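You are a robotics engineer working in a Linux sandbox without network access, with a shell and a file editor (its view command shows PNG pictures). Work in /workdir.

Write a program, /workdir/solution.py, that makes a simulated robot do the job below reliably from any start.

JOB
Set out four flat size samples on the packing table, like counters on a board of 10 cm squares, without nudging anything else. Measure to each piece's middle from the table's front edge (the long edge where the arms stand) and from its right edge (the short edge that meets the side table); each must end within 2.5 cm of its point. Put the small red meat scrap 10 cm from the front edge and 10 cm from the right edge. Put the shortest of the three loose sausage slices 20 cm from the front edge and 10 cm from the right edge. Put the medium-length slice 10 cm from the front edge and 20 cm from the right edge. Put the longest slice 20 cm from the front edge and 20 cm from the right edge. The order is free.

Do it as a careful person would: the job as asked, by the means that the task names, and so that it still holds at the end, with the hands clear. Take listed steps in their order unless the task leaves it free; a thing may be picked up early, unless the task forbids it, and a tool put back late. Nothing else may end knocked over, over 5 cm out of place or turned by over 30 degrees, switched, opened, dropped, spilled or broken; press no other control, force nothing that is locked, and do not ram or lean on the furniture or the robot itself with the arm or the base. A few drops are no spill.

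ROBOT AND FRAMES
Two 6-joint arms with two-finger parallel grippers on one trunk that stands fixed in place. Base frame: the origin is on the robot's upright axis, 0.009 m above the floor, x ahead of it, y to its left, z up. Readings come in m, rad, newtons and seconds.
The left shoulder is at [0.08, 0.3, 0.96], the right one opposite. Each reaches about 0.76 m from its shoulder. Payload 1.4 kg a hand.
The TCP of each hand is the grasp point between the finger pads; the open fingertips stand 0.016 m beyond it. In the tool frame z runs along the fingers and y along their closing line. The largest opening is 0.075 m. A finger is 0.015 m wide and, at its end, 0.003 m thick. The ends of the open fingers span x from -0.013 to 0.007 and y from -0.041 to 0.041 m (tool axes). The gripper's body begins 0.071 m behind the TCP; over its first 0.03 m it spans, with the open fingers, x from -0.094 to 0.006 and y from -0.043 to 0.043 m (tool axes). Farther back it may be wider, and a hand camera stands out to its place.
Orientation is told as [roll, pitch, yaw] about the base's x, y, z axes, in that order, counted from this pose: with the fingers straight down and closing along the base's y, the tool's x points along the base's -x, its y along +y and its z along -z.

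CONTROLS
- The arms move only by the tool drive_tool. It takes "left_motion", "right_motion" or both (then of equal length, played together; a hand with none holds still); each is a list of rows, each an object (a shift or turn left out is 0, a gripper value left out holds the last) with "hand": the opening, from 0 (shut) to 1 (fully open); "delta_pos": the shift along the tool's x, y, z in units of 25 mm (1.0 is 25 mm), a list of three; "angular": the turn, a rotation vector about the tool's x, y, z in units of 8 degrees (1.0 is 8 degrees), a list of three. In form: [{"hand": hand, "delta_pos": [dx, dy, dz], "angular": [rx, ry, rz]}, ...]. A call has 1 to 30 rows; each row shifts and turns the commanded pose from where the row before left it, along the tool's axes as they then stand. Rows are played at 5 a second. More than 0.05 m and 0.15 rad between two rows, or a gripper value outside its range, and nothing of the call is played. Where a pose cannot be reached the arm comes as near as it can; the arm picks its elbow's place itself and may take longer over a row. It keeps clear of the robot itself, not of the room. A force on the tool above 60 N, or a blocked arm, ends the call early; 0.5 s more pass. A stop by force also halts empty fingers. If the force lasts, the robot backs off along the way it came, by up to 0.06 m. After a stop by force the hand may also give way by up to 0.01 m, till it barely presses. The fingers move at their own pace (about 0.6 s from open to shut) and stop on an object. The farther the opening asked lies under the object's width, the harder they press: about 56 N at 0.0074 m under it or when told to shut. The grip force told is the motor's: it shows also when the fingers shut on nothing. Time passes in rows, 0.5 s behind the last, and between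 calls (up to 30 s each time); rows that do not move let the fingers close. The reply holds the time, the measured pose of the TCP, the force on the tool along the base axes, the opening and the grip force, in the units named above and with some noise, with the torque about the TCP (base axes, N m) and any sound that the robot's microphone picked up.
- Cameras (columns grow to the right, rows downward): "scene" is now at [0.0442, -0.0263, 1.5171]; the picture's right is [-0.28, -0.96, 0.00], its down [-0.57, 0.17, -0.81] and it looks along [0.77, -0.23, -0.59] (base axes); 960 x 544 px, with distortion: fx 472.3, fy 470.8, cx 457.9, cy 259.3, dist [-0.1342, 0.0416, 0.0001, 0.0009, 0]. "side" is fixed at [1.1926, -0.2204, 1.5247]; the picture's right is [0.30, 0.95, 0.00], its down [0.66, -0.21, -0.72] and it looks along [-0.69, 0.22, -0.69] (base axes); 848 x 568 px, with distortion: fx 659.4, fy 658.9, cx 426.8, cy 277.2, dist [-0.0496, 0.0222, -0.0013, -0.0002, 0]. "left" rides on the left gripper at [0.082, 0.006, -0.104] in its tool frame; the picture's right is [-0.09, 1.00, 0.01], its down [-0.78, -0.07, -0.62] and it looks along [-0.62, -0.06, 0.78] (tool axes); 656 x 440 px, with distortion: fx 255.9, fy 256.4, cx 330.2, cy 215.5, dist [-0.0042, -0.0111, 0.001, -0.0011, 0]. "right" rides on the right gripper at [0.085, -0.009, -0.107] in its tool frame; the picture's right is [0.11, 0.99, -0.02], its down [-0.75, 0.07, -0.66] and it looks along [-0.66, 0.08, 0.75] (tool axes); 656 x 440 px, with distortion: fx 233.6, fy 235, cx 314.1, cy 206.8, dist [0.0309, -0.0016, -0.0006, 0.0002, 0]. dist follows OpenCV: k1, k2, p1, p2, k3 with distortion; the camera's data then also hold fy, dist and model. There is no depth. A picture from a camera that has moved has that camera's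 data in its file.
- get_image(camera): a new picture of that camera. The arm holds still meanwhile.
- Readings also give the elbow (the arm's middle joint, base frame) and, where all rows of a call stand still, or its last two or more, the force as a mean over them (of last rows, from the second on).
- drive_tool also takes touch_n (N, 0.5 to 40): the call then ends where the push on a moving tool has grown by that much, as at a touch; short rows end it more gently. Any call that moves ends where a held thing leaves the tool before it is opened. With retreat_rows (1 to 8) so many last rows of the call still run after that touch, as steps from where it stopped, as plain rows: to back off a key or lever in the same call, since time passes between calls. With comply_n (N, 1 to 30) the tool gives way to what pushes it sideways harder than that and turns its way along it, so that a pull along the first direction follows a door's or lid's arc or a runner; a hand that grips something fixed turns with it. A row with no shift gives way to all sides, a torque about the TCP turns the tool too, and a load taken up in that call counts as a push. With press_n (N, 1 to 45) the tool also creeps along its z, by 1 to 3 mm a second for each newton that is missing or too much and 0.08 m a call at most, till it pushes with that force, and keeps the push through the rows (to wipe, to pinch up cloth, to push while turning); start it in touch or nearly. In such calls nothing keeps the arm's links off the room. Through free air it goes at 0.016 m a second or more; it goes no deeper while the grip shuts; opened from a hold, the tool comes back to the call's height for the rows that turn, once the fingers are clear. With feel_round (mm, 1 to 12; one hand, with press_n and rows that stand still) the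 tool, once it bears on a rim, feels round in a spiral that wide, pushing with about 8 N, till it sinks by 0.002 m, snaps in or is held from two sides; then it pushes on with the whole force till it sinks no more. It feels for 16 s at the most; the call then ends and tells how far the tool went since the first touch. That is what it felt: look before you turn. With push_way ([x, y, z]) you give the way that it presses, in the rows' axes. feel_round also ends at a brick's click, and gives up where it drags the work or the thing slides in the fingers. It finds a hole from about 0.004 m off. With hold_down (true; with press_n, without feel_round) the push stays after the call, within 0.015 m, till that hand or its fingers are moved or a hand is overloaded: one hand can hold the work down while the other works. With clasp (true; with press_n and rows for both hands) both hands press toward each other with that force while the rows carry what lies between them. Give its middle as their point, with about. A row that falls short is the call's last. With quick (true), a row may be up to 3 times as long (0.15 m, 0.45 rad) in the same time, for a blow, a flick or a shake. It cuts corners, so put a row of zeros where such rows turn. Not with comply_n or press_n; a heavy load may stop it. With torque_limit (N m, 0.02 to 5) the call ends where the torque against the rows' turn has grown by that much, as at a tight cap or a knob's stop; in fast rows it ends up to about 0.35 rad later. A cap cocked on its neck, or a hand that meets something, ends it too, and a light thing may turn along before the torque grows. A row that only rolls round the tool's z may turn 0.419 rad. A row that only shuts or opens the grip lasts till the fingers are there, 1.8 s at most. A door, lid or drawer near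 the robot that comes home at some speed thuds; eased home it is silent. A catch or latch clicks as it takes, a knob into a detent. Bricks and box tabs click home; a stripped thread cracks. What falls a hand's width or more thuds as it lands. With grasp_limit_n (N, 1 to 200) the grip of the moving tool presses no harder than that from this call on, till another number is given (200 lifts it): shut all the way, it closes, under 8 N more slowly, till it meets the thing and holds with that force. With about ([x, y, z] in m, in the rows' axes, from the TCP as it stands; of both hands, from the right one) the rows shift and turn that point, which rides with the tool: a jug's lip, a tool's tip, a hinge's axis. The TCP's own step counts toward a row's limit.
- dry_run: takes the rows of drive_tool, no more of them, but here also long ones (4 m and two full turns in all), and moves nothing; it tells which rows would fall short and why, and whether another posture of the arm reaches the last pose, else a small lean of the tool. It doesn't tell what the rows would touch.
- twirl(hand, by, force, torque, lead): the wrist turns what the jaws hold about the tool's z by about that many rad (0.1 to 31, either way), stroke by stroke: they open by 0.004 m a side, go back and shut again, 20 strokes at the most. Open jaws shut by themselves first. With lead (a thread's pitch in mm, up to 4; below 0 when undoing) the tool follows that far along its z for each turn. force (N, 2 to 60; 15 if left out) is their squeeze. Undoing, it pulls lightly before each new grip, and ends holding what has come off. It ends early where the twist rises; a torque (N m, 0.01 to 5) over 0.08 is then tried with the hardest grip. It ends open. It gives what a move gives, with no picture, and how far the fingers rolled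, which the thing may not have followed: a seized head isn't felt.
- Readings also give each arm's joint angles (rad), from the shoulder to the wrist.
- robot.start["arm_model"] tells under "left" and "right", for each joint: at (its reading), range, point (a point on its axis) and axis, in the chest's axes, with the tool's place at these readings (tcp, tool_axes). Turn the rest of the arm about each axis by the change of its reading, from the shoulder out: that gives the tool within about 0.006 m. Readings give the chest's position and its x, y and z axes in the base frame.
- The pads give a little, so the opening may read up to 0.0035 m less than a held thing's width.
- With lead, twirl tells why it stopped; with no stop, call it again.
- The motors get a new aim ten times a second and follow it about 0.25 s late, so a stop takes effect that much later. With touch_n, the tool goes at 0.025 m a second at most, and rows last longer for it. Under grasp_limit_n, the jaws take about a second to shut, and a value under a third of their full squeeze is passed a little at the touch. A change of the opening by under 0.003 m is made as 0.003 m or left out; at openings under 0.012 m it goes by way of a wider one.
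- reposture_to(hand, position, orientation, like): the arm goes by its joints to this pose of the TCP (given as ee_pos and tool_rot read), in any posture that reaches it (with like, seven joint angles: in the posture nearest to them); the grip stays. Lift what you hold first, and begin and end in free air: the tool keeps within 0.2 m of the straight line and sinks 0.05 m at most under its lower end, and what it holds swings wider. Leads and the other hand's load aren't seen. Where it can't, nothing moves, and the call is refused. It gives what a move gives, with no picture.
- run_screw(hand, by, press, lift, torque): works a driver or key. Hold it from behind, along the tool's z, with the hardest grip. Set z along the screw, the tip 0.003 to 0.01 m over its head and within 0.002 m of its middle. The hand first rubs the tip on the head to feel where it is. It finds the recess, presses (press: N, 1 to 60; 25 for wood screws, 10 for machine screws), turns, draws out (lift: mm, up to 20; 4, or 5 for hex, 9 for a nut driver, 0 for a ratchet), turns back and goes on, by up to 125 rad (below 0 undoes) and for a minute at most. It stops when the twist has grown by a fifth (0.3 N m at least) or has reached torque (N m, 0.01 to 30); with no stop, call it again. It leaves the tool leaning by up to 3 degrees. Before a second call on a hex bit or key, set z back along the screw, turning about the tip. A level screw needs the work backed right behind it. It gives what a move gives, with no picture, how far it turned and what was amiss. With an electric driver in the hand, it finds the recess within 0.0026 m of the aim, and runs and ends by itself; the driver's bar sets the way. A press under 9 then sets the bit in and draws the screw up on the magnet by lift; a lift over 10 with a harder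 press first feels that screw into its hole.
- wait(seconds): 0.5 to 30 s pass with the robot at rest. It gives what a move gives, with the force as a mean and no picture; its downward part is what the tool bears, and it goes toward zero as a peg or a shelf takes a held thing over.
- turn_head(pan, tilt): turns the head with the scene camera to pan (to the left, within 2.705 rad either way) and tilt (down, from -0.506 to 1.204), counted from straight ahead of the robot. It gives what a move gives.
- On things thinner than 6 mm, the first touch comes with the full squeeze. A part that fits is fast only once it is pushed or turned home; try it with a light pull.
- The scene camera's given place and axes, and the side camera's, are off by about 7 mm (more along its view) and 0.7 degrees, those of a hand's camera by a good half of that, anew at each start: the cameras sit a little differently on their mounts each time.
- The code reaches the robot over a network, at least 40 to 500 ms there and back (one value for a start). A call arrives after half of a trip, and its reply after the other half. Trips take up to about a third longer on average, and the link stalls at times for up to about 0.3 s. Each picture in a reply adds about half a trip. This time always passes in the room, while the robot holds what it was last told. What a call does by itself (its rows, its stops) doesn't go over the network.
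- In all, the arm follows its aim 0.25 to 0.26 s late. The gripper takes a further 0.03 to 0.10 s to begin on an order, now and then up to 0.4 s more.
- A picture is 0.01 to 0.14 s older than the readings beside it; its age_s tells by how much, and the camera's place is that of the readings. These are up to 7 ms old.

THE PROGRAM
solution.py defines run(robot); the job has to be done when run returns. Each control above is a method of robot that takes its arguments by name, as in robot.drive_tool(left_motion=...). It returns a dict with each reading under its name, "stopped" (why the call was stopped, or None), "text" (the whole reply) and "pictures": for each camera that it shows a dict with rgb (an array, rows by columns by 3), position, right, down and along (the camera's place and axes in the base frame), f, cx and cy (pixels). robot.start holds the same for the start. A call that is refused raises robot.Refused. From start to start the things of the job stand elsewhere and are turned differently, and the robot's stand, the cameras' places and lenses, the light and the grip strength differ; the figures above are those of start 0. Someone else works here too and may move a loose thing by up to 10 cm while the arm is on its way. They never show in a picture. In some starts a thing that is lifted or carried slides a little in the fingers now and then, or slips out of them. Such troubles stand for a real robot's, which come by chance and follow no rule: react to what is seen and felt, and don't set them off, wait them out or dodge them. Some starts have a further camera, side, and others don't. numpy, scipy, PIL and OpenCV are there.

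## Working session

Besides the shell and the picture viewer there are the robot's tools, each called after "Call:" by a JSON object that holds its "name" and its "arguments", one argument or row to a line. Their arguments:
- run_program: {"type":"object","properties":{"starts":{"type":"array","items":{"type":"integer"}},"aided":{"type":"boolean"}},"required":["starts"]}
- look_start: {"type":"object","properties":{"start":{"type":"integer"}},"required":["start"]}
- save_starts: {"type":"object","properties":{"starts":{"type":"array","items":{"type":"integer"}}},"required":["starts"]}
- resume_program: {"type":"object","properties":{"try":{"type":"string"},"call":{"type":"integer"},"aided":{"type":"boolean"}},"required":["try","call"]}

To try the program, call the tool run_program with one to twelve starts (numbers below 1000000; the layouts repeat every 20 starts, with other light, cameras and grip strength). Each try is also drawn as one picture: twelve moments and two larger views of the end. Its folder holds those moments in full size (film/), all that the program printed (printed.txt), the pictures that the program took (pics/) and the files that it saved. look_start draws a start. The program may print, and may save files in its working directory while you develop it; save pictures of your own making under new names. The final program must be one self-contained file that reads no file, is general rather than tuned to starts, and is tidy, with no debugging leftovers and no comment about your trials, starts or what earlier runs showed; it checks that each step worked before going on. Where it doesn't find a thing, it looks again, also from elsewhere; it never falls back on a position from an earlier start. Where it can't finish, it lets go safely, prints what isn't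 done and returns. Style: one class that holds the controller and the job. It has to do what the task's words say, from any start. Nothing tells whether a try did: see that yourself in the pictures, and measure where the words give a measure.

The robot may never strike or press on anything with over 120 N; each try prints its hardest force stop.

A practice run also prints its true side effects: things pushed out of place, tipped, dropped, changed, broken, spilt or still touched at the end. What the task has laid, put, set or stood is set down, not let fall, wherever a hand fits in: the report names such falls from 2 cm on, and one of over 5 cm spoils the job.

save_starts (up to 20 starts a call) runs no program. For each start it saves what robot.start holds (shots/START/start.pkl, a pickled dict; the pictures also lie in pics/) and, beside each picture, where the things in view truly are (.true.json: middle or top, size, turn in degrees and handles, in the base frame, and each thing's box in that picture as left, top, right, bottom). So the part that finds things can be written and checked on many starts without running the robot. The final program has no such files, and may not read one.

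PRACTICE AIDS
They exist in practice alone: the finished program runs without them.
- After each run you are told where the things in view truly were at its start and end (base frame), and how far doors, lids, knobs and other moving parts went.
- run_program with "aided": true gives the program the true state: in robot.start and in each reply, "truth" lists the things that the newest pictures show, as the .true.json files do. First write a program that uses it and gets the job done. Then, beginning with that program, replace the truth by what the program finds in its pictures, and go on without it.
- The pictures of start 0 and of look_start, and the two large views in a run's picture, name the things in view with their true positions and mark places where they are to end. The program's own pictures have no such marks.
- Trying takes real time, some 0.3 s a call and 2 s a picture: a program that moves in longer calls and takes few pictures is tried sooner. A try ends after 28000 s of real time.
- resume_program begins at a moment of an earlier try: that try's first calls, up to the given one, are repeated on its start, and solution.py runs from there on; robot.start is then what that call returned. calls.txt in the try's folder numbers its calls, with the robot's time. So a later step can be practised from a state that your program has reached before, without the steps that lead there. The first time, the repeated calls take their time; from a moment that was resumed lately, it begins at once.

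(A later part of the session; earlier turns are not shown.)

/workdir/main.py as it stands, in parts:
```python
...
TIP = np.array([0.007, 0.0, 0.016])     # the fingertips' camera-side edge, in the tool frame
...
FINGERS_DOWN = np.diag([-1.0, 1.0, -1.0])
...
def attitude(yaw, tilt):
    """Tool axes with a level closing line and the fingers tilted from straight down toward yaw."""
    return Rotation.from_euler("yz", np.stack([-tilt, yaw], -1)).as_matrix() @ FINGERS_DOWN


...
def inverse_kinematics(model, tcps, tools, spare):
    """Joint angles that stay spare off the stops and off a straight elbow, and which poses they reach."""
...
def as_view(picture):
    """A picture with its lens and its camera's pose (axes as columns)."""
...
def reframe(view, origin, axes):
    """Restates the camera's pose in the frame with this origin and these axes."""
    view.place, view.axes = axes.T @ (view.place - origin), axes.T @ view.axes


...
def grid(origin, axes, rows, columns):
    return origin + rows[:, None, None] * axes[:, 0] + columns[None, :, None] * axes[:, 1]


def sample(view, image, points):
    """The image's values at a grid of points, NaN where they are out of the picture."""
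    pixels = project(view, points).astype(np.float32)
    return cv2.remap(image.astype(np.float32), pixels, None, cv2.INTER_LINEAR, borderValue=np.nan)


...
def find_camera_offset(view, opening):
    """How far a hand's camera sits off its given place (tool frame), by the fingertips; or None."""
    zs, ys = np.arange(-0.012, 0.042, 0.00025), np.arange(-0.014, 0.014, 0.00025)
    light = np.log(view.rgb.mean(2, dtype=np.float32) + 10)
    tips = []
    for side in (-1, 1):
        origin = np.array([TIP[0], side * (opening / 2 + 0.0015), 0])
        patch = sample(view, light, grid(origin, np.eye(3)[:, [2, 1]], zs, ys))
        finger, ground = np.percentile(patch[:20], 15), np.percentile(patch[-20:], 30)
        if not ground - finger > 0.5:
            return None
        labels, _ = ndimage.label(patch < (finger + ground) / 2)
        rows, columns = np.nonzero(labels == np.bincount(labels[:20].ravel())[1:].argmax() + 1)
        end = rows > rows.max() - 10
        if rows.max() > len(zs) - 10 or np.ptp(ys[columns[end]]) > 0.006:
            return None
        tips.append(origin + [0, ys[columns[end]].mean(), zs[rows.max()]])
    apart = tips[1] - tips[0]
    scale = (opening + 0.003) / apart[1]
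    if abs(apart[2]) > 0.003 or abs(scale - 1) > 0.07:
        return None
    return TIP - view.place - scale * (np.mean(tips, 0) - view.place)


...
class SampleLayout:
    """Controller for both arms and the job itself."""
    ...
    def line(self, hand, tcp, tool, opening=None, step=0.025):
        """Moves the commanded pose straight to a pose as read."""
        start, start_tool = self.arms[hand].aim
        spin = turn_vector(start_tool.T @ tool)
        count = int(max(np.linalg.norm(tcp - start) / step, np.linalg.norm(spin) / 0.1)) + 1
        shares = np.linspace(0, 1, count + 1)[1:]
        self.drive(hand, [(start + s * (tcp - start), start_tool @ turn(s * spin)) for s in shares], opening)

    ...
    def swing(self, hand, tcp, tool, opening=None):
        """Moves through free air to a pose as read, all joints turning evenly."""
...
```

View /tmp/m.png

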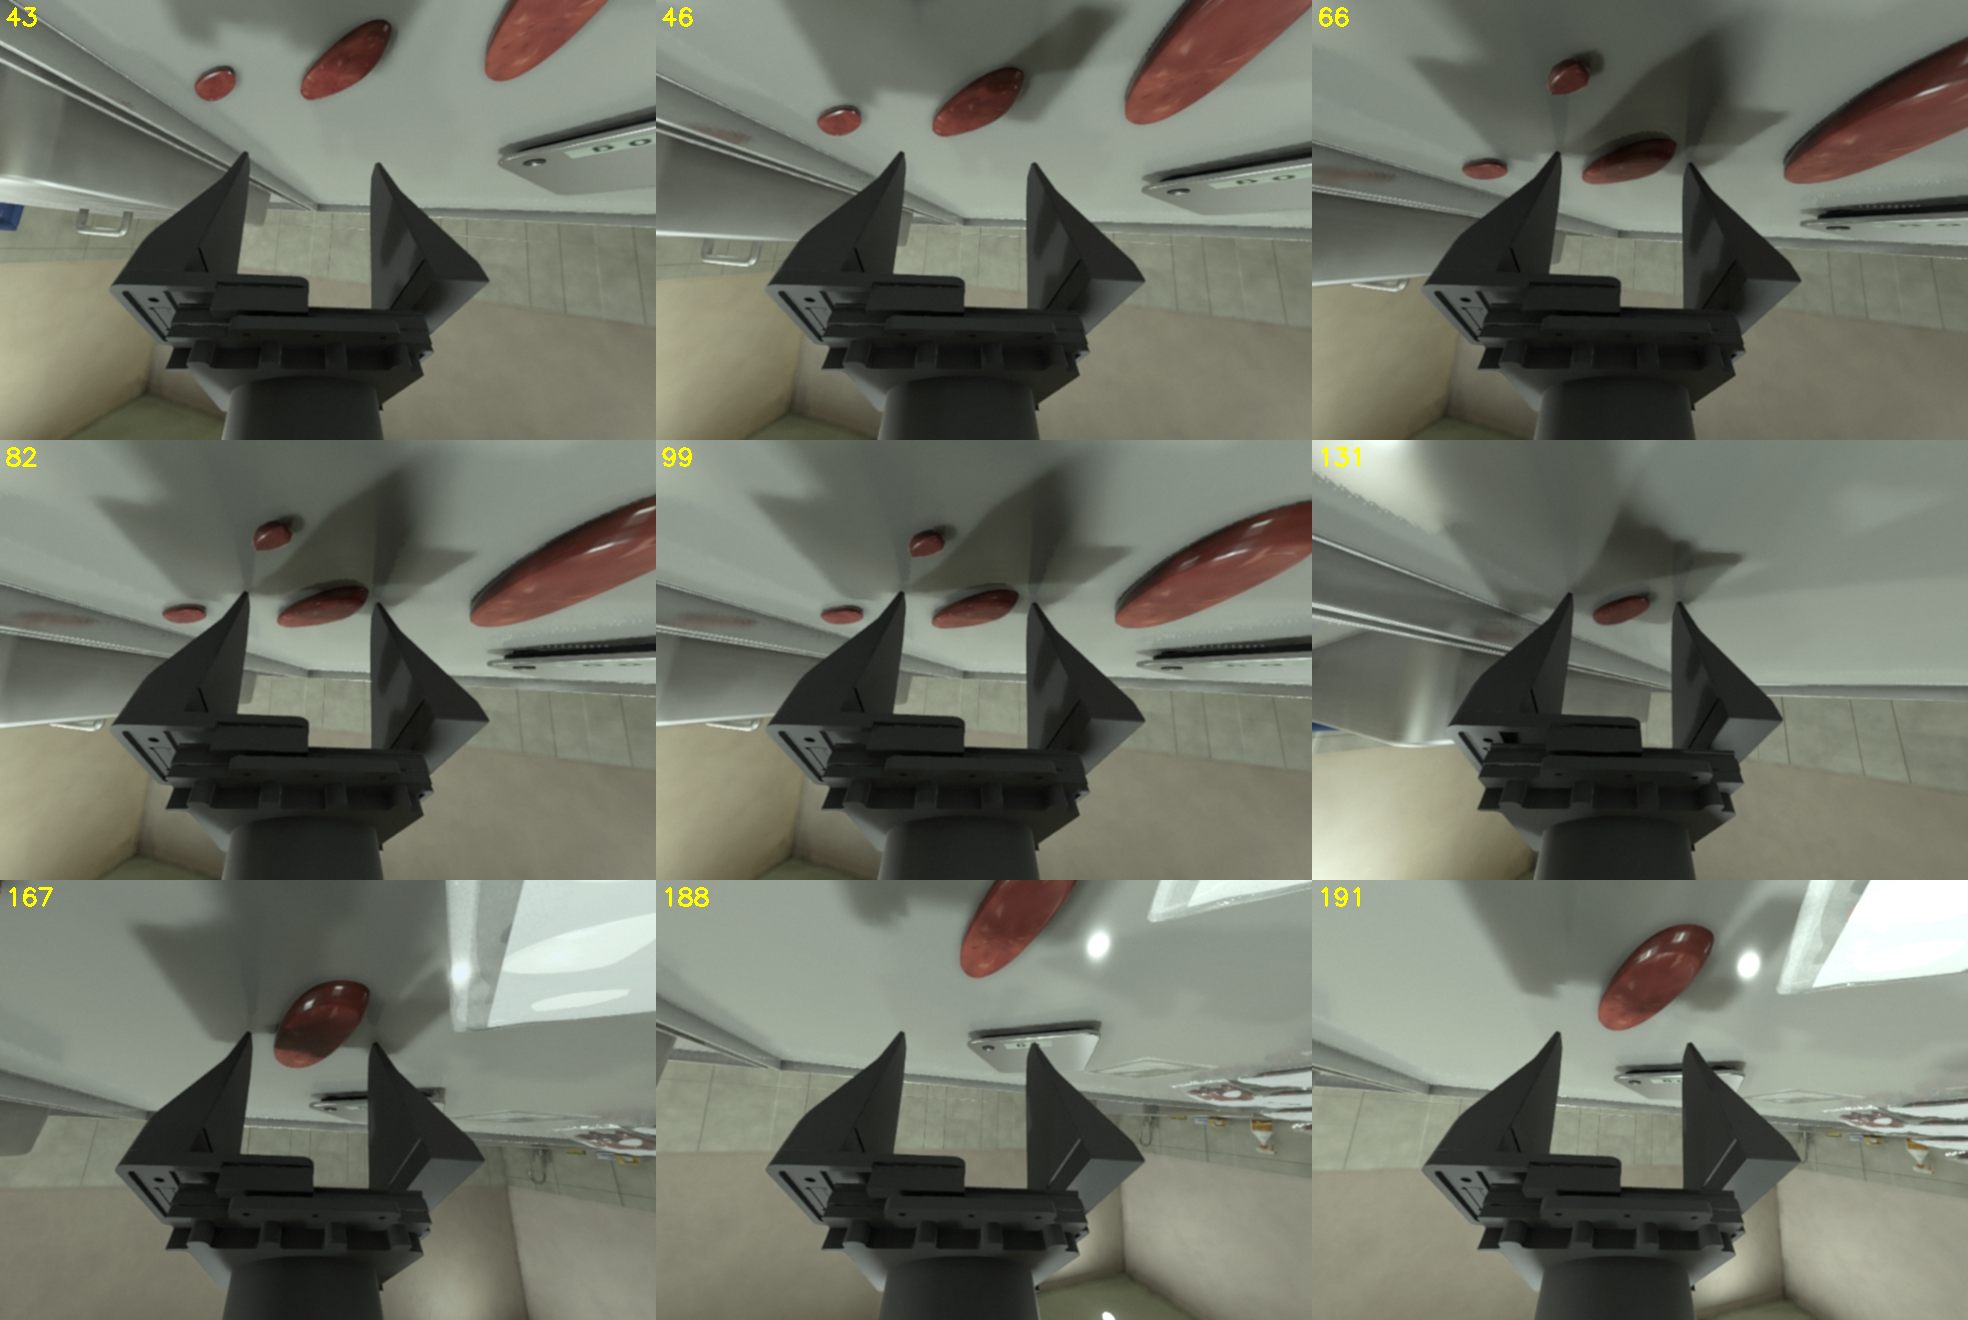

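View /workdir/runs/007_start0/film.png

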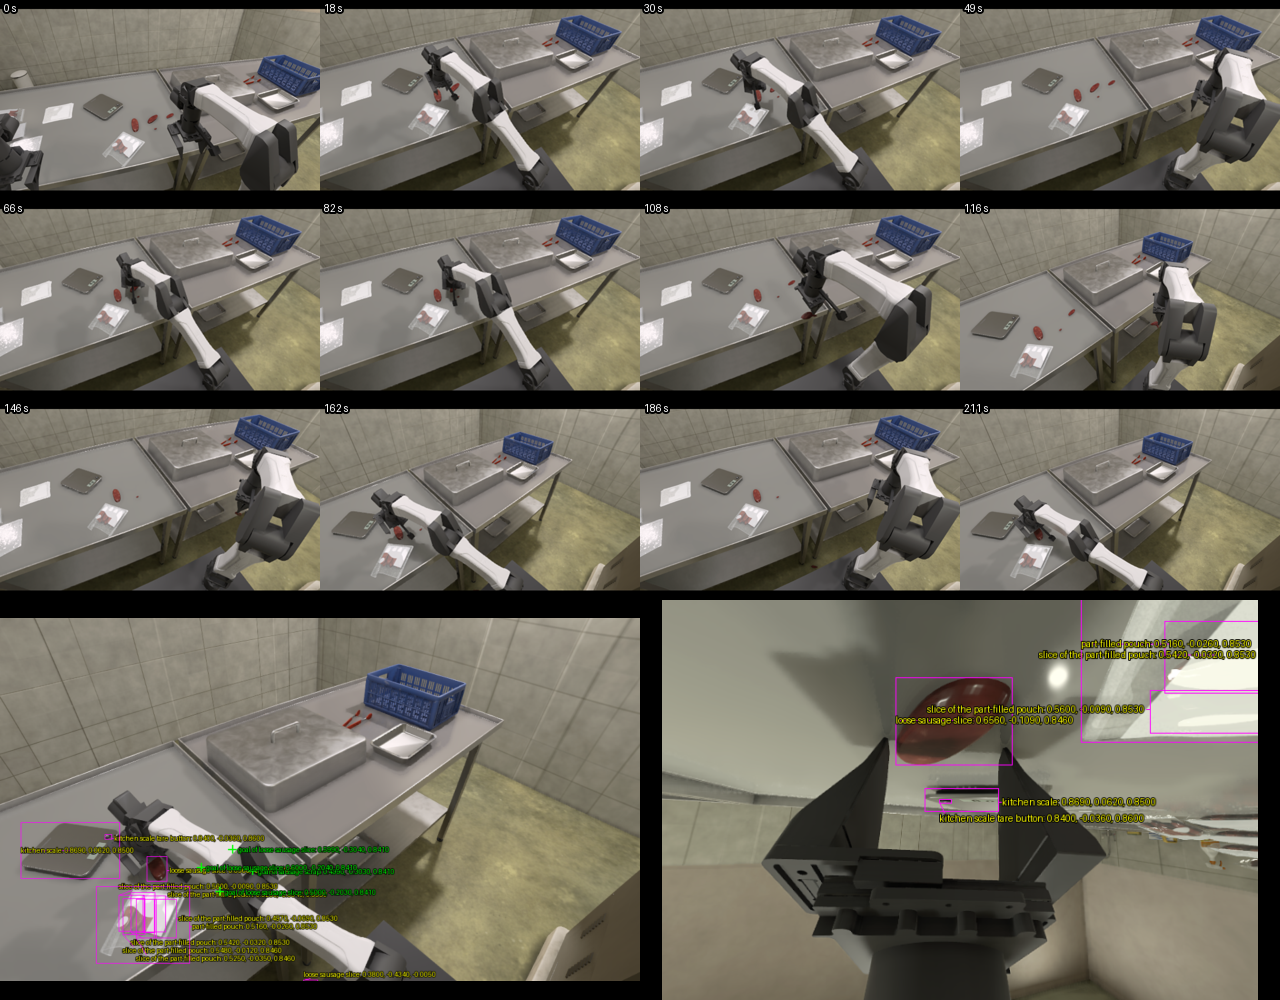

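```bash
cd /workdir && ls runs/007_start0/film; sed -n '95,104p;128,136p' runs/007_start0/calls.txt | cut -c1-300
```

```text
00_0s.png
01_18s.png
02_30s.png
03_49s.png
04_66s.png
05_82s.png
06_108s.png
07_116s.png
08_146s.png
09_162s.png
10_186s.png
11_211s.png
95 115.2 s turn_head
96 116.3 s wait
97 116.4 s get_image
98 119.4 s drive_tool
99 122.0 s drive_tool
100 123.0 s wait
101 123.1 s get_image
102 124.7 s drive_tool
103 125.8 s wait
104 125.8 s get_image
128 159.2 s drive_tool
129 160.3 s wait
130 160.3 s get_image
131 162.3 s drive_tool
132 163.4 s wait
133 163.4 s get_image
134 164.8 s drive_tool
135 165.6 s drive_tool
136 166.4 s drive_tool
```

```bash
cd /workdir && python3 - <<'EOF'
import cv2, numpy as np
a=cv2.imread('runs/007_start0/film/06_108s.png'); print(a.shape)
b=cv2.imread('runs/007_start0/pics/108_scene.png'); c=cv2.imread('runs/007_start0/pics/111_scene.png'); d=cv2.imread('runs/007_start0/pics/141_scene.png')
s=a.shape[1]/320
ca=a[int(55*s):int(135*s),int(135*s):int(215*s)]
def r(x): return cv2.resize(x,(640,640),interpolation=cv2.INTER_CUBIC)
cv2.imwrite('/tmp/m.png',np.hstack([r(ca),r(b[200:440,680:920]),r(d[200:440,680:920])]))
EOF
```

```text
(400, 640, 3)
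```

View /tmp/m.png

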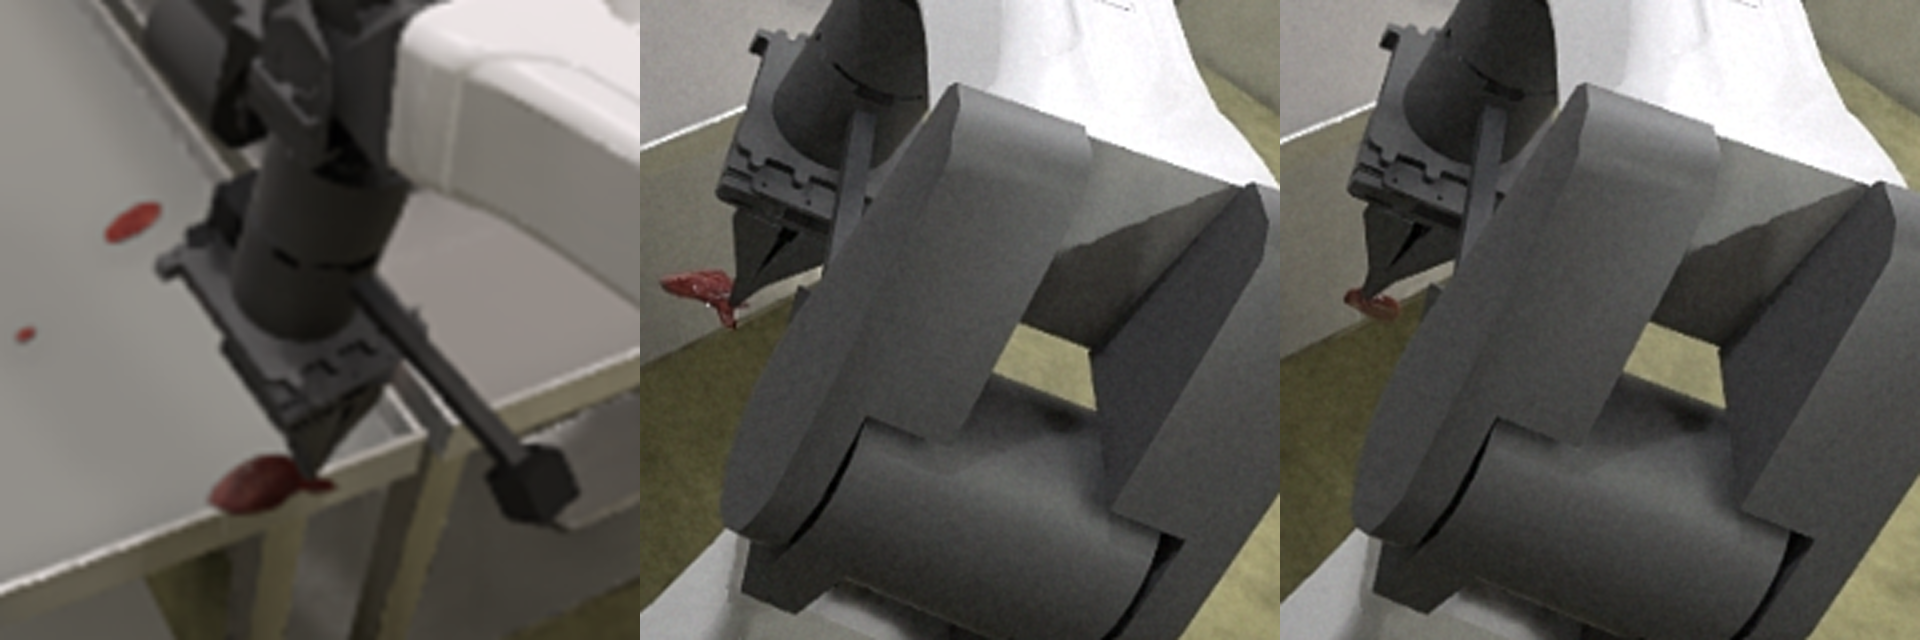

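```bash
cd /workdir && sed -n '82,86p' runs/007_start0/calls.txt && cat > solution.py <<'EOF'
import numpy as np
def run(robot):
    for w in (60,52,46,42,38,34,30,26,22,18,14):
        r=robot.drive_tool(right_motion=[{"hand":w/75},{"hand":w/75}])
        print(w, r['right_width'], r['right_finger_force'], r['right_ee_pos'], r['t'])
        robot.get_image(camera='right')
        if w in (60,30,22,14): robot.get_image(camera='side')
    r=robot.drive_tool(right_motion=[{"delta_pos":[0.31,0,-0.39]}]*3)
    print(r['right_width'], r['right_finger_force'], r['right_ee_pos'], r['t'])
    robot.get_image(camera='right'); robot.get_image(camera='side')
EOF
```

```text
82 95.2 s drive_tool
83 96.3 s wait
84 96.3 s get_image
85 102.1 s drive_tool
86 103.5 s drive_tool
```

Call:
{"name": "resume_program", "arguments": {
  "try": "007_start0",
  "call": 83
}}

```text
start 0: the program ran to its end; ended at 111 s after 29 calls; force stops 0; side effects: corner slice is still touched; picture: runs/008_start0/film.png
truly, at the start (base frame, m): sausage scrap middle [0.599, -0.213, 0.844], turned 113.0 degrees; packing table top [0.822, 0.59, 0.841], turned -90.0 degrees; loose sausage slice middle [0.675, -0.329, 0.844]; loose sausage slice middle [0.677, -0.219, 0.845]; loose sausage slice middle [0.656, -0.109, 0.846]; slice of the part-filled pouch middle [0.497, -0.069, 0.853]; slice of the part-filled pouch middle [0.504, -0.061, 0.846]; slice of the part-filled pouch middle [0.523, -0.054, 0.853]; part-filled pouch middle [0.516, -0.026, 0.853]; slice of the part-filled pouch middle [0.525, -0.035, 0.846]; slice of the part-filled pouch middle [0.542, -0.032, 0.853]; slice of the part-filled pouch middle [0.548, -0.012, 0.846]; slice of the part-filled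 pouch middle [0.56, -0.009, 0.853]; top pouch of the fan middle [0.596, 0.494, 0.844]; lower pouch of the fan middle [0.599, 0.491, 0.842]; lower pouch of the fan middle [0.612, 0.476, 0.843]
truly, at the end (base frame, m): sausage scrap middle [0.599, -0.213, 0.844], turned 113.0 degrees; packing table top [0.822, 0.59, 0.841], turned -90.0 degrees; loose sausage slice middle [0.675, -0.329, 0.844]; loose sausage slice middle [0.651, -0.217, 0.845]; loose sausage slice middle [0.656, -0.109, 0.846]; slice of the part-filled pouch middle [0.523, -0.054, 0.853]; slice of the part-filled pouch middle [0.497, -0.069, 0.853]; slice of the part-filled pouch middle [0.504, -0.061, 0.846]; slice of the part-filled pouch middle [0.542, -0.032, 0.853]; slice of the part-filled pouch middle [0.525, -0.035, 0.846]; slice of the part-filled pouch middle [0.56, -0.009, 0.853]; slice of the part-filled pouch middle [0.548, -0.012, 0.846]; part-filled pouch middle [0.516, -0.026, 0.853]; kitchen scale tare button middle [0.84, -0.036, 0.86], slid to -0.0 (shut 0.0, open 0.002); kitchen scale middle [0.869, 0.062, 0.85], turned -49.0 degrees; top pouch of the fan middle [0.596, 0.494, 0.844]
truly, parts that move: kitchen scale tare button slides from 0 (shut) to 2 (open) mm: -0 at the start, -0 to -0 on the way, -0 at the end
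60 0.06 0.0 [0.6479, -0.2049, 0.8697] 97.4
52 0.052 0.2 [0.6475, -0.2054, 0.8695] 98.6
46 0.046 0.0 [0.6476, -0.2058, 0.8694] 99.7
42 0.042 0.1 [0.6476, -0.2059, 0.8694] 101.0
38 0.038 0.1 [0.6483, -0.2052, 0.871] 102.1
34 0.034 0.1 [0.6485, -0.2052, 0.8712] 103.3
30 0.03 0.0 [0.6485, -0.205, 0.8712] 104.6
26 0.026 0.1 [0.6485, -0.2055, 0.8712] 105.8
22 0.022 0.2 [0.6485, -0.2052, 0.8712] 107.1
18 0.0171 0.1 [0.6485, -0.2051, 0.8712] 108.5
14 0.0132 0.6 [0.6485, -0.2055, 0.8712] 109.7
0.0131 0.4 [0.6147, -0.1934, 0.8701] 111.1
```

```bash
cd /workdir && ls runs/008_start0/pics | tr '\n' ' ' | sed 's/[0-9a-z_]*.json//g'; python3 - <<'EOF'
import cv2, numpy as np, glob
fs=sorted(glob.glob('runs/008_start0/pics/*_right.png'))
ims=[cv2.resize(cv2.imread(f)[90:230,210:420],None,fx=2.2,fy=2.2,interpolation=cv2.INTER_CUBIC) for f in fs[-12:]]
top=np.vstack([np.hstack(ims[i:i+4]) for i in (0,4,8)])
cv2.imwrite('/tmp/m.png',top)
fs=sorted(glob.glob('runs/008_start0/pics/*_side.png'))
ims=[cv2.resize(cv2.imread(f)[260:420,230:430],None,fx=3,fy=3,interpolation=cv2.INTER_CUBIC) for f in fs[-5:]]
ims.append(ims[0]*0)
cv2.imwrite('/tmp/m2.png',np.vstack([np.hstack(ims[:3]),np.hstack(ims[3:])]))
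EOF
```

```text
 102_right.png  103_side.png  105_right.png  108_right.png  110_right.png  112_right.png  114_right.png  117_right.png  118_side.png  120_right.png  122_right.png  123_side.png  125_right.png  127_right.png  128_side.png  131_right.png  132_side.png 
```

View /tmp/m.png

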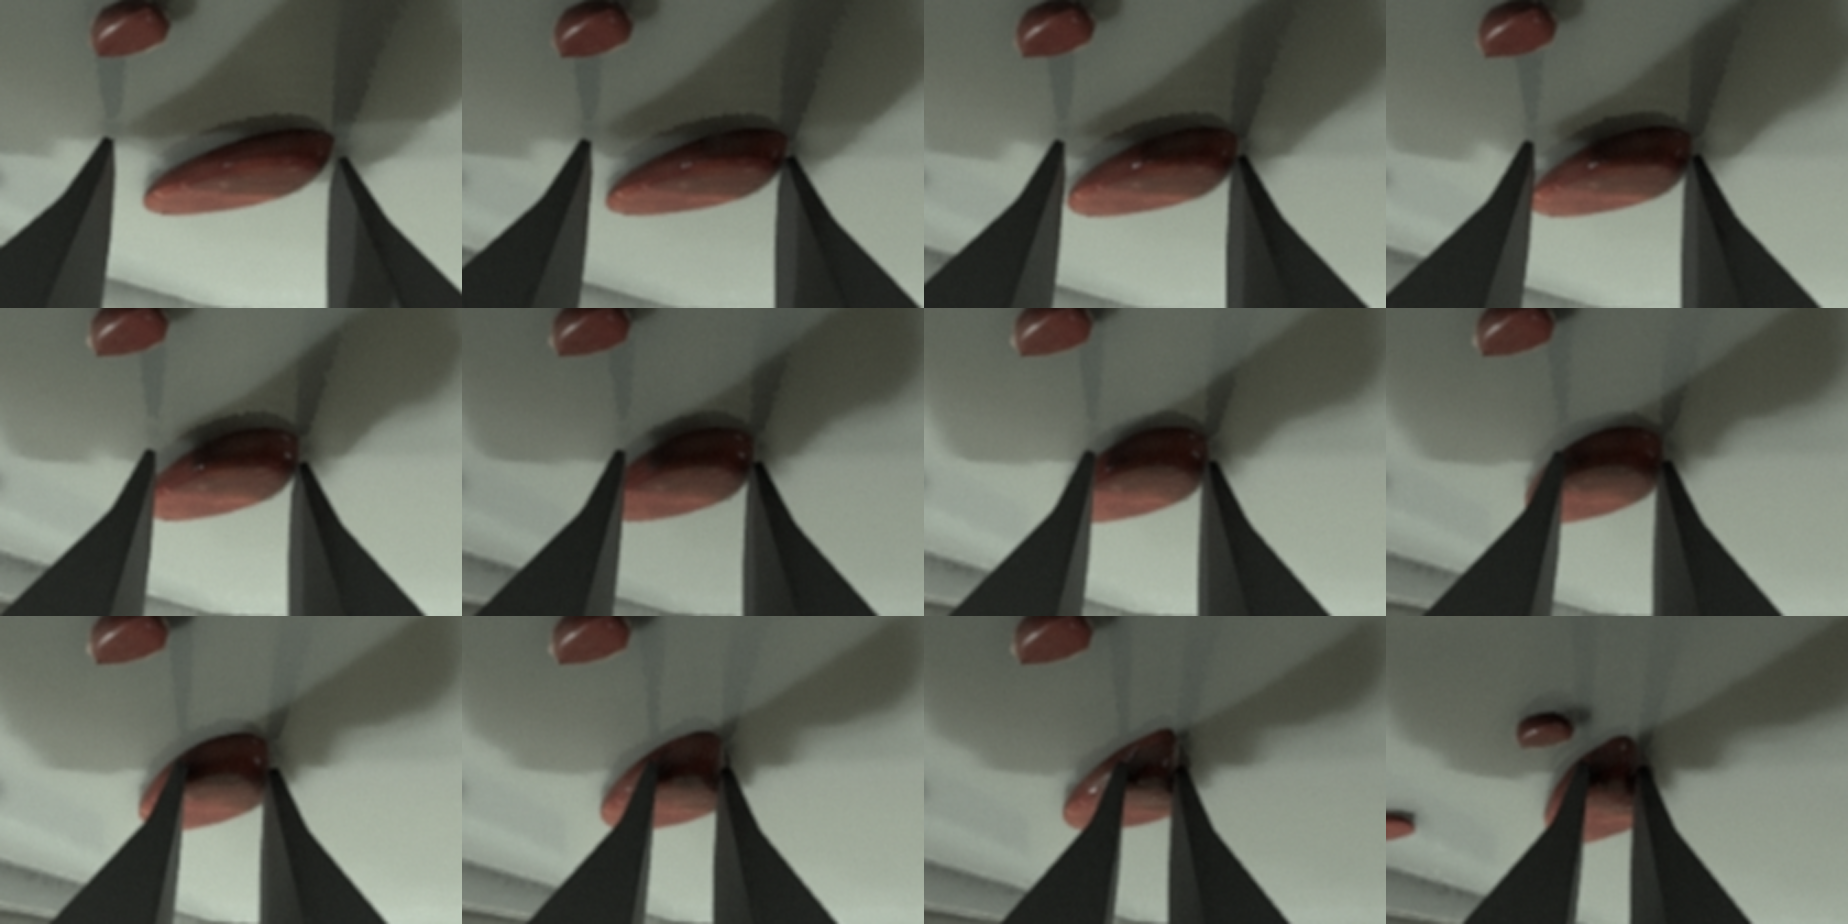

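View /tmp/m2.png

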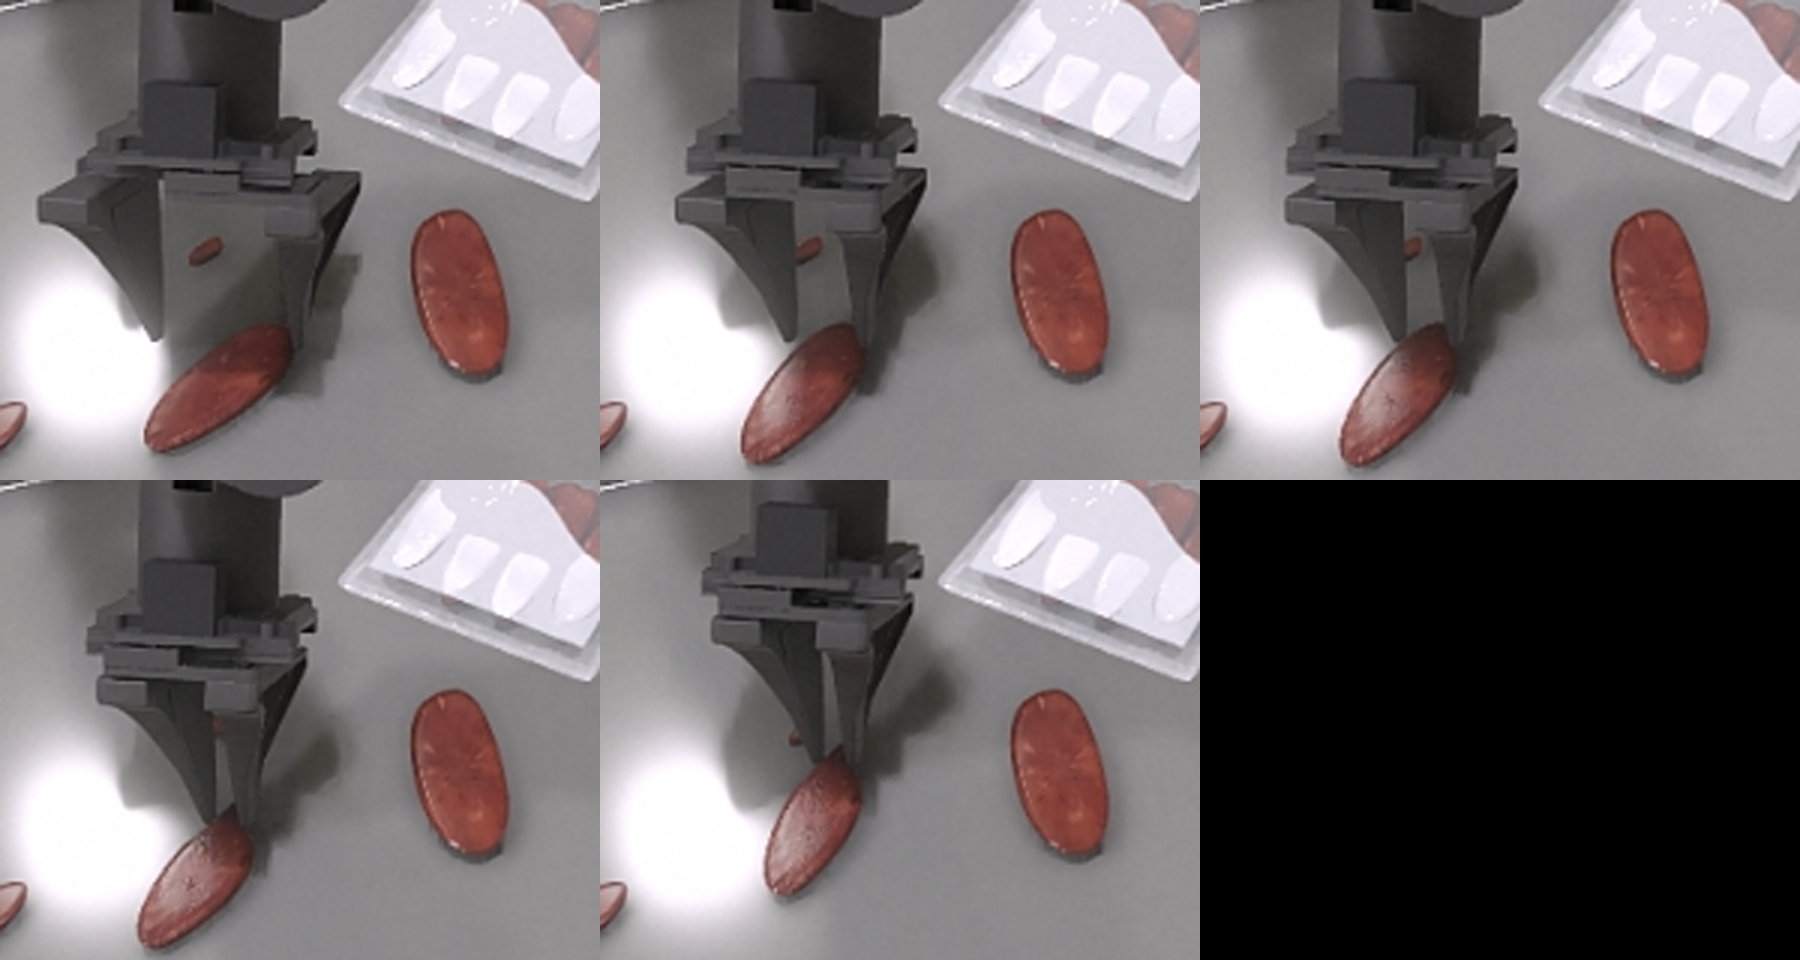

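```bash
cd /workdir && cat runs/007_start0/pics/099_right.json; echo; cat > t1.py <<'EOF'
import json, pickle, numpy as np, cv2
from main import *
np.set_printoptions(precision=1,suppress=True,linewidth=200)
st=pickle.load(open('shots/0/start.pkl','rb'))
def pose(r,hand):
    return np.array(r[hand+'_ee_pos']), Rotation.from_euler("xyz", r[f"{hand}_tool_rot"]).as_matrix() @ FINGERS_DOWN
v0=as_view(st['pictures']['right']); reframe(v0,*pose(st,'right'))
print(v0.place*1000)
out=[]
for n in (0,43,46,99,167):
    im=cv2.imread(f'runs/007_start0/pics/{n:03d}_right.png')
    v0.rgb=np.ascontiguousarray(im[...,::-1])
    op=0.075 if n!=167 else 0.0717
    print(n, find_camera_offset(v0,op))
    zs, ys = np.arange(-0.012, 0.042, 0.00025), np.arange(-0.014, 0.014, 0.00025)
    light = np.log(v0.rgb.mean(2, dtype=np.float32) + 10)
    for side in (-1,1):
        origin = np.array([TIP[0], side * (op / 2 + 0.0015), 0])
        patch = sample(v0, light, grid(origin, np.eye(3)[:, [2, 1]], zs, ys))
        p=np.uint8(np.clip((patch-3)*100,0,255)); p=cv2.cvtColor(p,cv2.COLOR_GRAY2BGR); cv2.circle(p,(56,112),2,(0,0,255),-1)
        out.append(p)
cv2.imwrite('/tmp/m.png',cv2.resize(np.hstack(out),None,fx=1.6,fy=1.6))
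EOF
python3 t1.py
```

```text
{"position": [0.5188, -0.1675, 0.8938], "right": [0.2676, 0.963, -0.0315], "down": [0.1285, -0.0032, 0.9917], "along": [0.9549, -0.2694, -0.1247], "f": 233.6, "cx": 314.1, "cy": 206.8, "fy": 235.0, "dist": [0.0309, -0.0016, -0.0006, 0.0002, 0], "model": "radial", "age_s": 0.074}
[  83.9   -8.9 -106.8]
0 None
43 None
46 None
99 None
167 None
```

View /tmp/m.png

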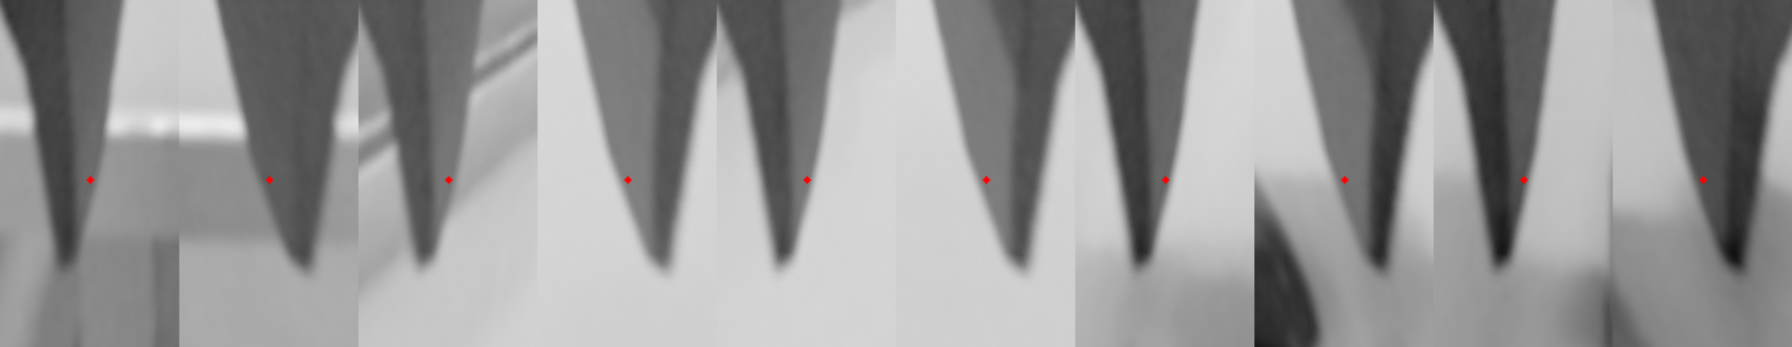

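```bash
cd /workdir && sed -i 's/abs(scale - 1) > 0.07/abs(scale - 1) > 0.25/; s/np.arange(-0.012, 0.042, 0.00025), np.arange(-0.014, 0.014, 0.00025)/np.arange(-0.015, 0.05, 0.00025), np.arange(-0.02, 0.02, 0.00025)/' main.py && cat > t2.py <<'EOF'
import json, pickle, numpy as np, cv2
from main import *
np.set_printoptions(precision=1,suppress=True,linewidth=200)
def pose(r,hand):
    return np.array(r[hand+'_ee_pos']), Rotation.from_euler("xyz", r[f"{hand}_tool_rot"]).as_matrix() @ FINGERS_DOWN
A=[]
for i in range(40):
    st=pickle.load(open(f'shots/{i}/start.pkl','rb'))
    o=[]
    for h in ('left','right'):
        v0=as_view(st['pictures'][h]); reframe(v0,*pose(st,h))
        f=find_camera_offset(v0,0.075)
        o+= [v0.place*1000, round(v0.lens[0,0]), None if f is None else f*1000]
        if f is not None: A.append(f*1000)
    print(i,*o)
A=np.array(A); print(len(A),A.mean(0),A.std(0))
EOF
python3 t2.py
```

```text
0 [  83.1    5.5 -103.6] 256 None [  83.9   -8.9 -106.8] 234 [-7.9  0.3  0.3]
1 [  77.6    9.8 -103.6] 241 [-3.1  1.8  4. ] [  79.1  -12.5 -106.5] 266 None
2 [  87.6    8.8 -106. ] 248 [ 0.4 -1.1  1.4] [  83.6   -7.3 -103. ] 271 None
3 [  87.4    3.7 -107.3] 244 [-0.4  2.7  4.6] [  76.5   -6.8 -104.1] 248 None
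4 [  84.6    1.2 -109.1] 248 [0.4 3.  2.8] [  79.9  -14.5 -107.9] 246 None
5 [  81.1    9.  -108.2] 264 [ 0.6  0.9 -2.1] [  85.8   -5.  -106.6] 250 [ 0.9  4.2 -2. ]
6 [  78.4    9.5 -104.2] 228 [ 0.8  1.1 -0.1] [  81.6   -5.1 -106.4] 259 None
7 [  82.5    5.7 -104.3] 240 [-3.6 -0.   1.6] [  80.4   -5.4 -105. ] 267 [ 2.1  1.3 -7.1]
8 [  85.3   11.7 -106.4] 294 [-3.1 -0.6  2.7] [  80.9  -14.  -105.2] 290 None
9 [  78.8    9.9 -104.7] 304 None [  86.6   -4.8 -106.6] 258 None
10 [  83.4    3.7 -105. ] 218 [-1.1  0.7  3.8] [  81.2  -14.1 -108.3] 290 None
11 [  77.9    5.5 -104. ] 270 [0.8 3.  6.3] [  84.9  -12.9 -108.8] 277 [ 3.  -3.6  0.6]
12 [  84.1   10.6 -108. ] 250 None [  81.4   -4.2 -103.2] 242 None
13 [  86.3   12.4 -104. ] 244 [-6.3  0.9 -4.8] [  81.7   -9.  -103.4] 320 None
14 [  79.2   13.4 -106.3] 268 None [  80.4   -2.7 -104.1] 236 None
15 [  84.7    4.4 -109.5] 273 [ 4.5 -1.   0.4] [  81.1   -6.6 -103. ] 230 None
16 [  85.5   12.9 -104.8] 243 [-0.4  1.   1.8] [  79.8   -9.  -107.6] 242 None
17 [  82.4    8.2 -105.5] 272 [ 4.7  5.5 -1.8] [  80.6   -2.4 -106.6] 298 None
18 [  81.1    8.1 -104.5] 242 [ 0.5 -3.   7.8] [  78.3   -3.6 -106.9] 256 None
19 [  83.8    6.6 -106.4] 254 [ 9.1 -0.9 -5.7] [  81.9   -4.4 -103. ] 295 None
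20 [  81.2   12.9 -102.5] 230 [ 6.2  6.  -9.6] [  87.2  -12.8 -108.6] 272 None
21 [  84.2   11.6 -104.2] 259 [ 1.1 -0.3  0.6] [  82.9  -12.8 -105. ] 248 None
22 [  82.8    8.3 -109.1] 217 [-1.8  0.4  1.8] [  85.8   -6.5 -108.7] 287 None
23 [  83.    11.7 -104.5] 279 [-1.7 -4.2  8.3] [  85.5  -13.6 -104.7] 287 None
24 [  85.6    8.1 -109.7] 269 [ 3.1 -3.4  6.6] [  84.3  -13.9 -107.3] 243 None
25 [  87.8    9.2 -107.9] 242 [-0.1  5.7 -0.3] [  87.6  -11.4 -108. ] 279 None
26 [  82.3    9.5 -103.4] 239 [ 0.  -2.2 -1.9] [  78.3   -2.6 -107. ] 226 None
27 [  85.4   10.8 -109. ] 252 [ 1.9 -2.1  1.1] [  84.    -7.3 -108.7] 266 [ 3.7  1.6 -3.6]
28 [  83.9    9.4 -108.9] 238 [0.8 0.5 3. ] [  81.5   -3.9 -108.4] 257 None
29 [  86.7    2.6 -104.9] 269 [ 3.7  0.8 -6. ] [  82.1  -10.8 -108.9] 294 None
30 [  83.9    6.5 -105.8] 249 [-1.   3.4  1.1] [  84.7  -10.9 -106.5] 232 None
31 [  80.7    9.3 -105.7] 274 [-4.1  3.9  5.7] [  81.7   -3.1 -107. ] 250 [ 8.6  3.1 -6.5]
32 [  83.9    7.2 -103.7] 283 [ 0.8  0.6 -9. ] [  84.2  -13.7 -108. ] 264 None
33 [  85.4    6.3 -105. ] 274 [-3.8 -2.2  5.1] [  82.7   -8.6 -107.9] 229 [ 2.6 -1.4 -5.2]
34 [  86.3    7.2 -104.1] 235 [ 0.1  0.1 -6.3] [  81.4  -11.1 -103.5] 216 None
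35 [  83.1    6.  -104.2] 310 None [  83.9  -13.7 -103. ] 250 None
36 [  79.4   13.5 -105.9] 233 [-2.6 -2.2  8.3] [  79.1   -5.8 -108. ] 234 [-2.2 -2.5  7.3]
37 [  82.4    9.  -108.5] 230 [-0.9 -1.2  1.6] [  84.3  -11.3 -104.7] 260 None
38 [  86.7   11.2 -109.5] 242 [ 2.5 -2.5  4.6] [  77.8   -8.7 -106.8] 262 None
39 [  82.5    2.5 -107.1] 244 [ 3.9 -1.4 -2.8] [  80.1   -6.7 -107.4] 273 None
43 [0.5 0.4 0.4] [3.4 2.5 4.7]
```

```bash
cd /workdir && cat > exp_tail.py <<'EOF'

import pickle
def run(robot):
    s = SampleLayout(robot); h = 'right'; arm = s.arms[h]
    rng = np.random.default_rng(1)
    log = []
    for (tcp, yaw, tilt) in (([0.62, -0.25, 0.94], -0.2, 0.68), ([0.47, -0.3, 0.93], 0.3, 0.25)):
        tcp = np.array(tcp); tool = attitude(np.float64(yaw), np.float64(tilt))
        s.swing(h, tcp, tool)
        for i in range(45):
            before = arm.aim
            size = rng.choice([0.003, 0.008, 0.02])
            goal = (arm.aim[0] + size * rng.normal(size=3) * (rng.random(3) < 0.6)).clip(tcp - [0.04, 0.04, 0.025], tcp + [0.015, 0.04, 0.02])
            t = tool if rng.random() < 0.6 else attitude(np.float64(yaw + 0.15 * rng.normal()), np.float64(tilt))
            s.line(h, goal, t, step=rng.choice([0.006, 0.015]))
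            r = s.reading
            w = robot.wait(seconds=0.5) if i % 3 == 0 else None
            log.append(dict(aim=arm.aim, q=r[h + '_joint angles'], pos=r[h + '_ee_pos'], rot=r[h + '_tool_rot'], f=r[h + '_ft_force'], q2=w and w[h + '_joint angles']))
    pickle.dump(dict(log=log, model=arm.model, chest=s.chest), open('log.pkl', 'wb'))
EOF
cat main.py exp_tail.py > solution.py
```

```text
(no output)
```

Call:
{"name": "run_program", "arguments": {
  "starts": [0,3],
  "aided": true
}}

```text
start 0: the program ran to its end; ended at 125 s after 122 calls; force stops 0; side effects: none; picture: runs/009_start0/film.png
truly, at the start (base frame, m): sausage scrap middle [0.599, -0.213, 0.844], turned 113.0 degrees; packing table top [0.822, 0.59, 0.841], turned -90.0 degrees; loose sausage slice middle [0.675, -0.329, 0.844]; loose sausage slice middle [0.677, -0.219, 0.845]; loose sausage slice middle [0.656, -0.109, 0.846]; slice of the part-filled pouch middle [0.497, -0.069, 0.853]; slice of the part-filled pouch middle [0.504, -0.061, 0.846]; slice of the part-filled pouch middle [0.523, -0.054, 0.853]; part-filled pouch middle [0.516, -0.026, 0.853]; slice of the part-filled pouch middle [0.525, -0.035, 0.846]; slice of the part-filled pouch middle [0.542, -0.032, 0.853]; slice of the part-filled pouch middle [0.548, -0.012, 0.846]; slice of the part-filled pouch middle [0.56, -0.009, 0.853]; top pouch of the fan middle [0.596, 0.494, 0.844]; lower pouch of the fan middle [0.599, 0.491, 0.842]; lower pouch of the fan middle [0.612, 0.476, 0.843]
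truly, at the end (base frame, m): sausage scrap middle [0.599, -0.213, 0.844], turned 113.0 degrees; packing table top [0.822, 0.59, 0.841], turned -90.0 degrees; loose sausage slice middle [0.675, -0.329, 0.844]; loose sausage slice middle [0.677, -0.219, 0.845]; loose sausage slice middle [0.656, -0.109, 0.846]; slice of the part-filled pouch middle [0.497, -0.069, 0.853]; slice of the part-filled pouch middle [0.504, -0.061, 0.846]; slice of the part-filled pouch middle [0.523, -0.054, 0.853]; slice of the part-filled pouch middle [0.525, -0.035, 0.846]; part-filled pouch middle [0.516, -0.026, 0.853]; slice of the part-filled pouch middle [0.542, -0.032, 0.853]; slice of the part-filled pouch middle [0.548, -0.012, 0.846]; slice of the part-filled pouch middle [0.56, -0.009, 0.853]; top pouch of the fan middle [0.596, 0.494, 0.844]; lower pouch of the fan middle [0.599, 0.491, 0.842]; lower pouch of the fan middle [0.612, 0.476, 0.843]
truly, parts that move: kitchen scale tare button slides from 0 (shut) to 2 (open) mm: -0 at the start, -0 to -0 on the way, -0 at the end

start 3: the program ran to its end; ended at 146 s after 122 calls; force stops 0; side effects: none; picture: runs/009_start3/film.png
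truly, at the start (base frame, m): sausage scrap middle [0.521, -0.437, 0.856], turned -147.0 degrees; packing table top [0.704, 0.557, 0.853], turned -84.0 degrees; loose sausage slice middle [0.667, -0.373, 0.856]; loose sausage slice middle [0.656, -0.264, 0.857]; loose sausage slice middle [0.622, -0.157, 0.858]; top pouch of the fan middle [0.49, 0.435, 0.856]; lower pouch of the fan middle [0.493, 0.432, 0.854]; lower pouch of the fan middle [0.509, 0.419, 0.855]; lower pouch of the fan middle [0.505, 0.427, 0.855]; lower pouch of the fan middle [0.51, 0.418, 0.854]; sealed sausage pack middle [0.636, 0.545, 0.868], turned 19.0 degrees
truly, at the end (base frame, m): sausage scrap middle [0.521, -0.437, 0.856], turned -147.0 degrees; packing table top [0.704, 0.557, 0.853], turned -84.0 degrees; loose sausage slice middle [0.667, -0.373, 0.856]; loose sausage slice middle [0.656, -0.264, 0.857]; loose sausage slice middle [0.622, -0.157, 0.858]; slice of the part-filled pouch middle [0.459, -0.136, 0.865]; slice of the part-filled pouch middle [0.465, -0.128, 0.857]; slice of the part-filled pouch middle [0.484, -0.118, 0.865]; slice of the part-filled pouch middle [0.483, -0.099, 0.857]; part-filled pouch middle [0.473, -0.091, 0.864]; slice of the part-filled pouch middle [0.5, -0.094, 0.865]; slice of the part-filled pouch middle [0.503, -0.074, 0.857]; slice of the part-filled pouch middle [0.515, -0.069, 0.865]; top pouch of the fan middle [0.49, 0.435, 0.856]; lower pouch of the fan middle [0.493, 0.432, 0.854]; lower pouch of the fan middle [0.509, 0.419, 0.855]
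truly, parts that move: kitchen scale tare button slides from 0 (shut) to 2 (open) mm: -0 at the start, -0 to -0 on the way, -0 at the end
```

```bash
cd /workdir && cat > t3.py <<'EOF'
import pickle, numpy as np
from main import *
import matplotlib; matplotlib.use('Agg'); import matplotlib.pyplot as plt
np.set_printoptions(precision=1,suppress=True,linewidth=200)
fig,ax=plt.subplots(2,6,figsize=(20,8))
for k,s in enumerate((0,3)):
    d=pickle.load(open(f'runs/009_start{s}/log.pkl','rb')); L=d['log']; m=d['model']; ch=d['chest']
    qc,ok=inverse_kinematics(m,np.array([l['aim'][0] for l in L])-ch,np.array([l['aim'][1] for l in L]),0.0)
    tools=Rotation.from_euler('xyz',[l['rot'] for l in L]).as_matrix()@FINGERS_DOWN
    qr,ok2=inverse_kinematics(m,np.array([l['pos'] for l in L])-ch,tools,0.0)
    q=np.array([l['q'] for l in L])
    print(ok.all(),ok2.all(),'read vs IK(read)',(q-qr).mean(0)*1000,(q-qr).std(0)*1000)
    print('creep',np.array([np.subtract(l['q2'],l['q']) for l in L if l['q2']]).std(0)*1000)
    lag=(qr-qc)[1:]; asked=qc[1:]-qr[:-1]
    for i,j in enumerate((0,1,3,4,5,6)):
        ax[k,i].plot(asked[:44,j]*1000,lag[:44,j]*1000,'r.'); ax[k,i].plot(asked[45:,j]*1000,lag[45:,j]*1000,'b.'); ax[k,i].grid(); ax[k,i].set_xlim(-100,100); ax[k,i].set_title(j)
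plt.tight_layout(); plt.savefig('/tmp/m.png',dpi=80)
EOF
python3 t3.py
```

```text
Traceback (most recent call last):
  File "/workdir/t3.py", line 3, in <module>
    import matplotlib; matplotlib.use('Agg'); import matplotlib.pyplot as plt
    ^^^^^^^^^^^^^^^^^
ModuleNotFoundError: No module named 'matplotlib'
```

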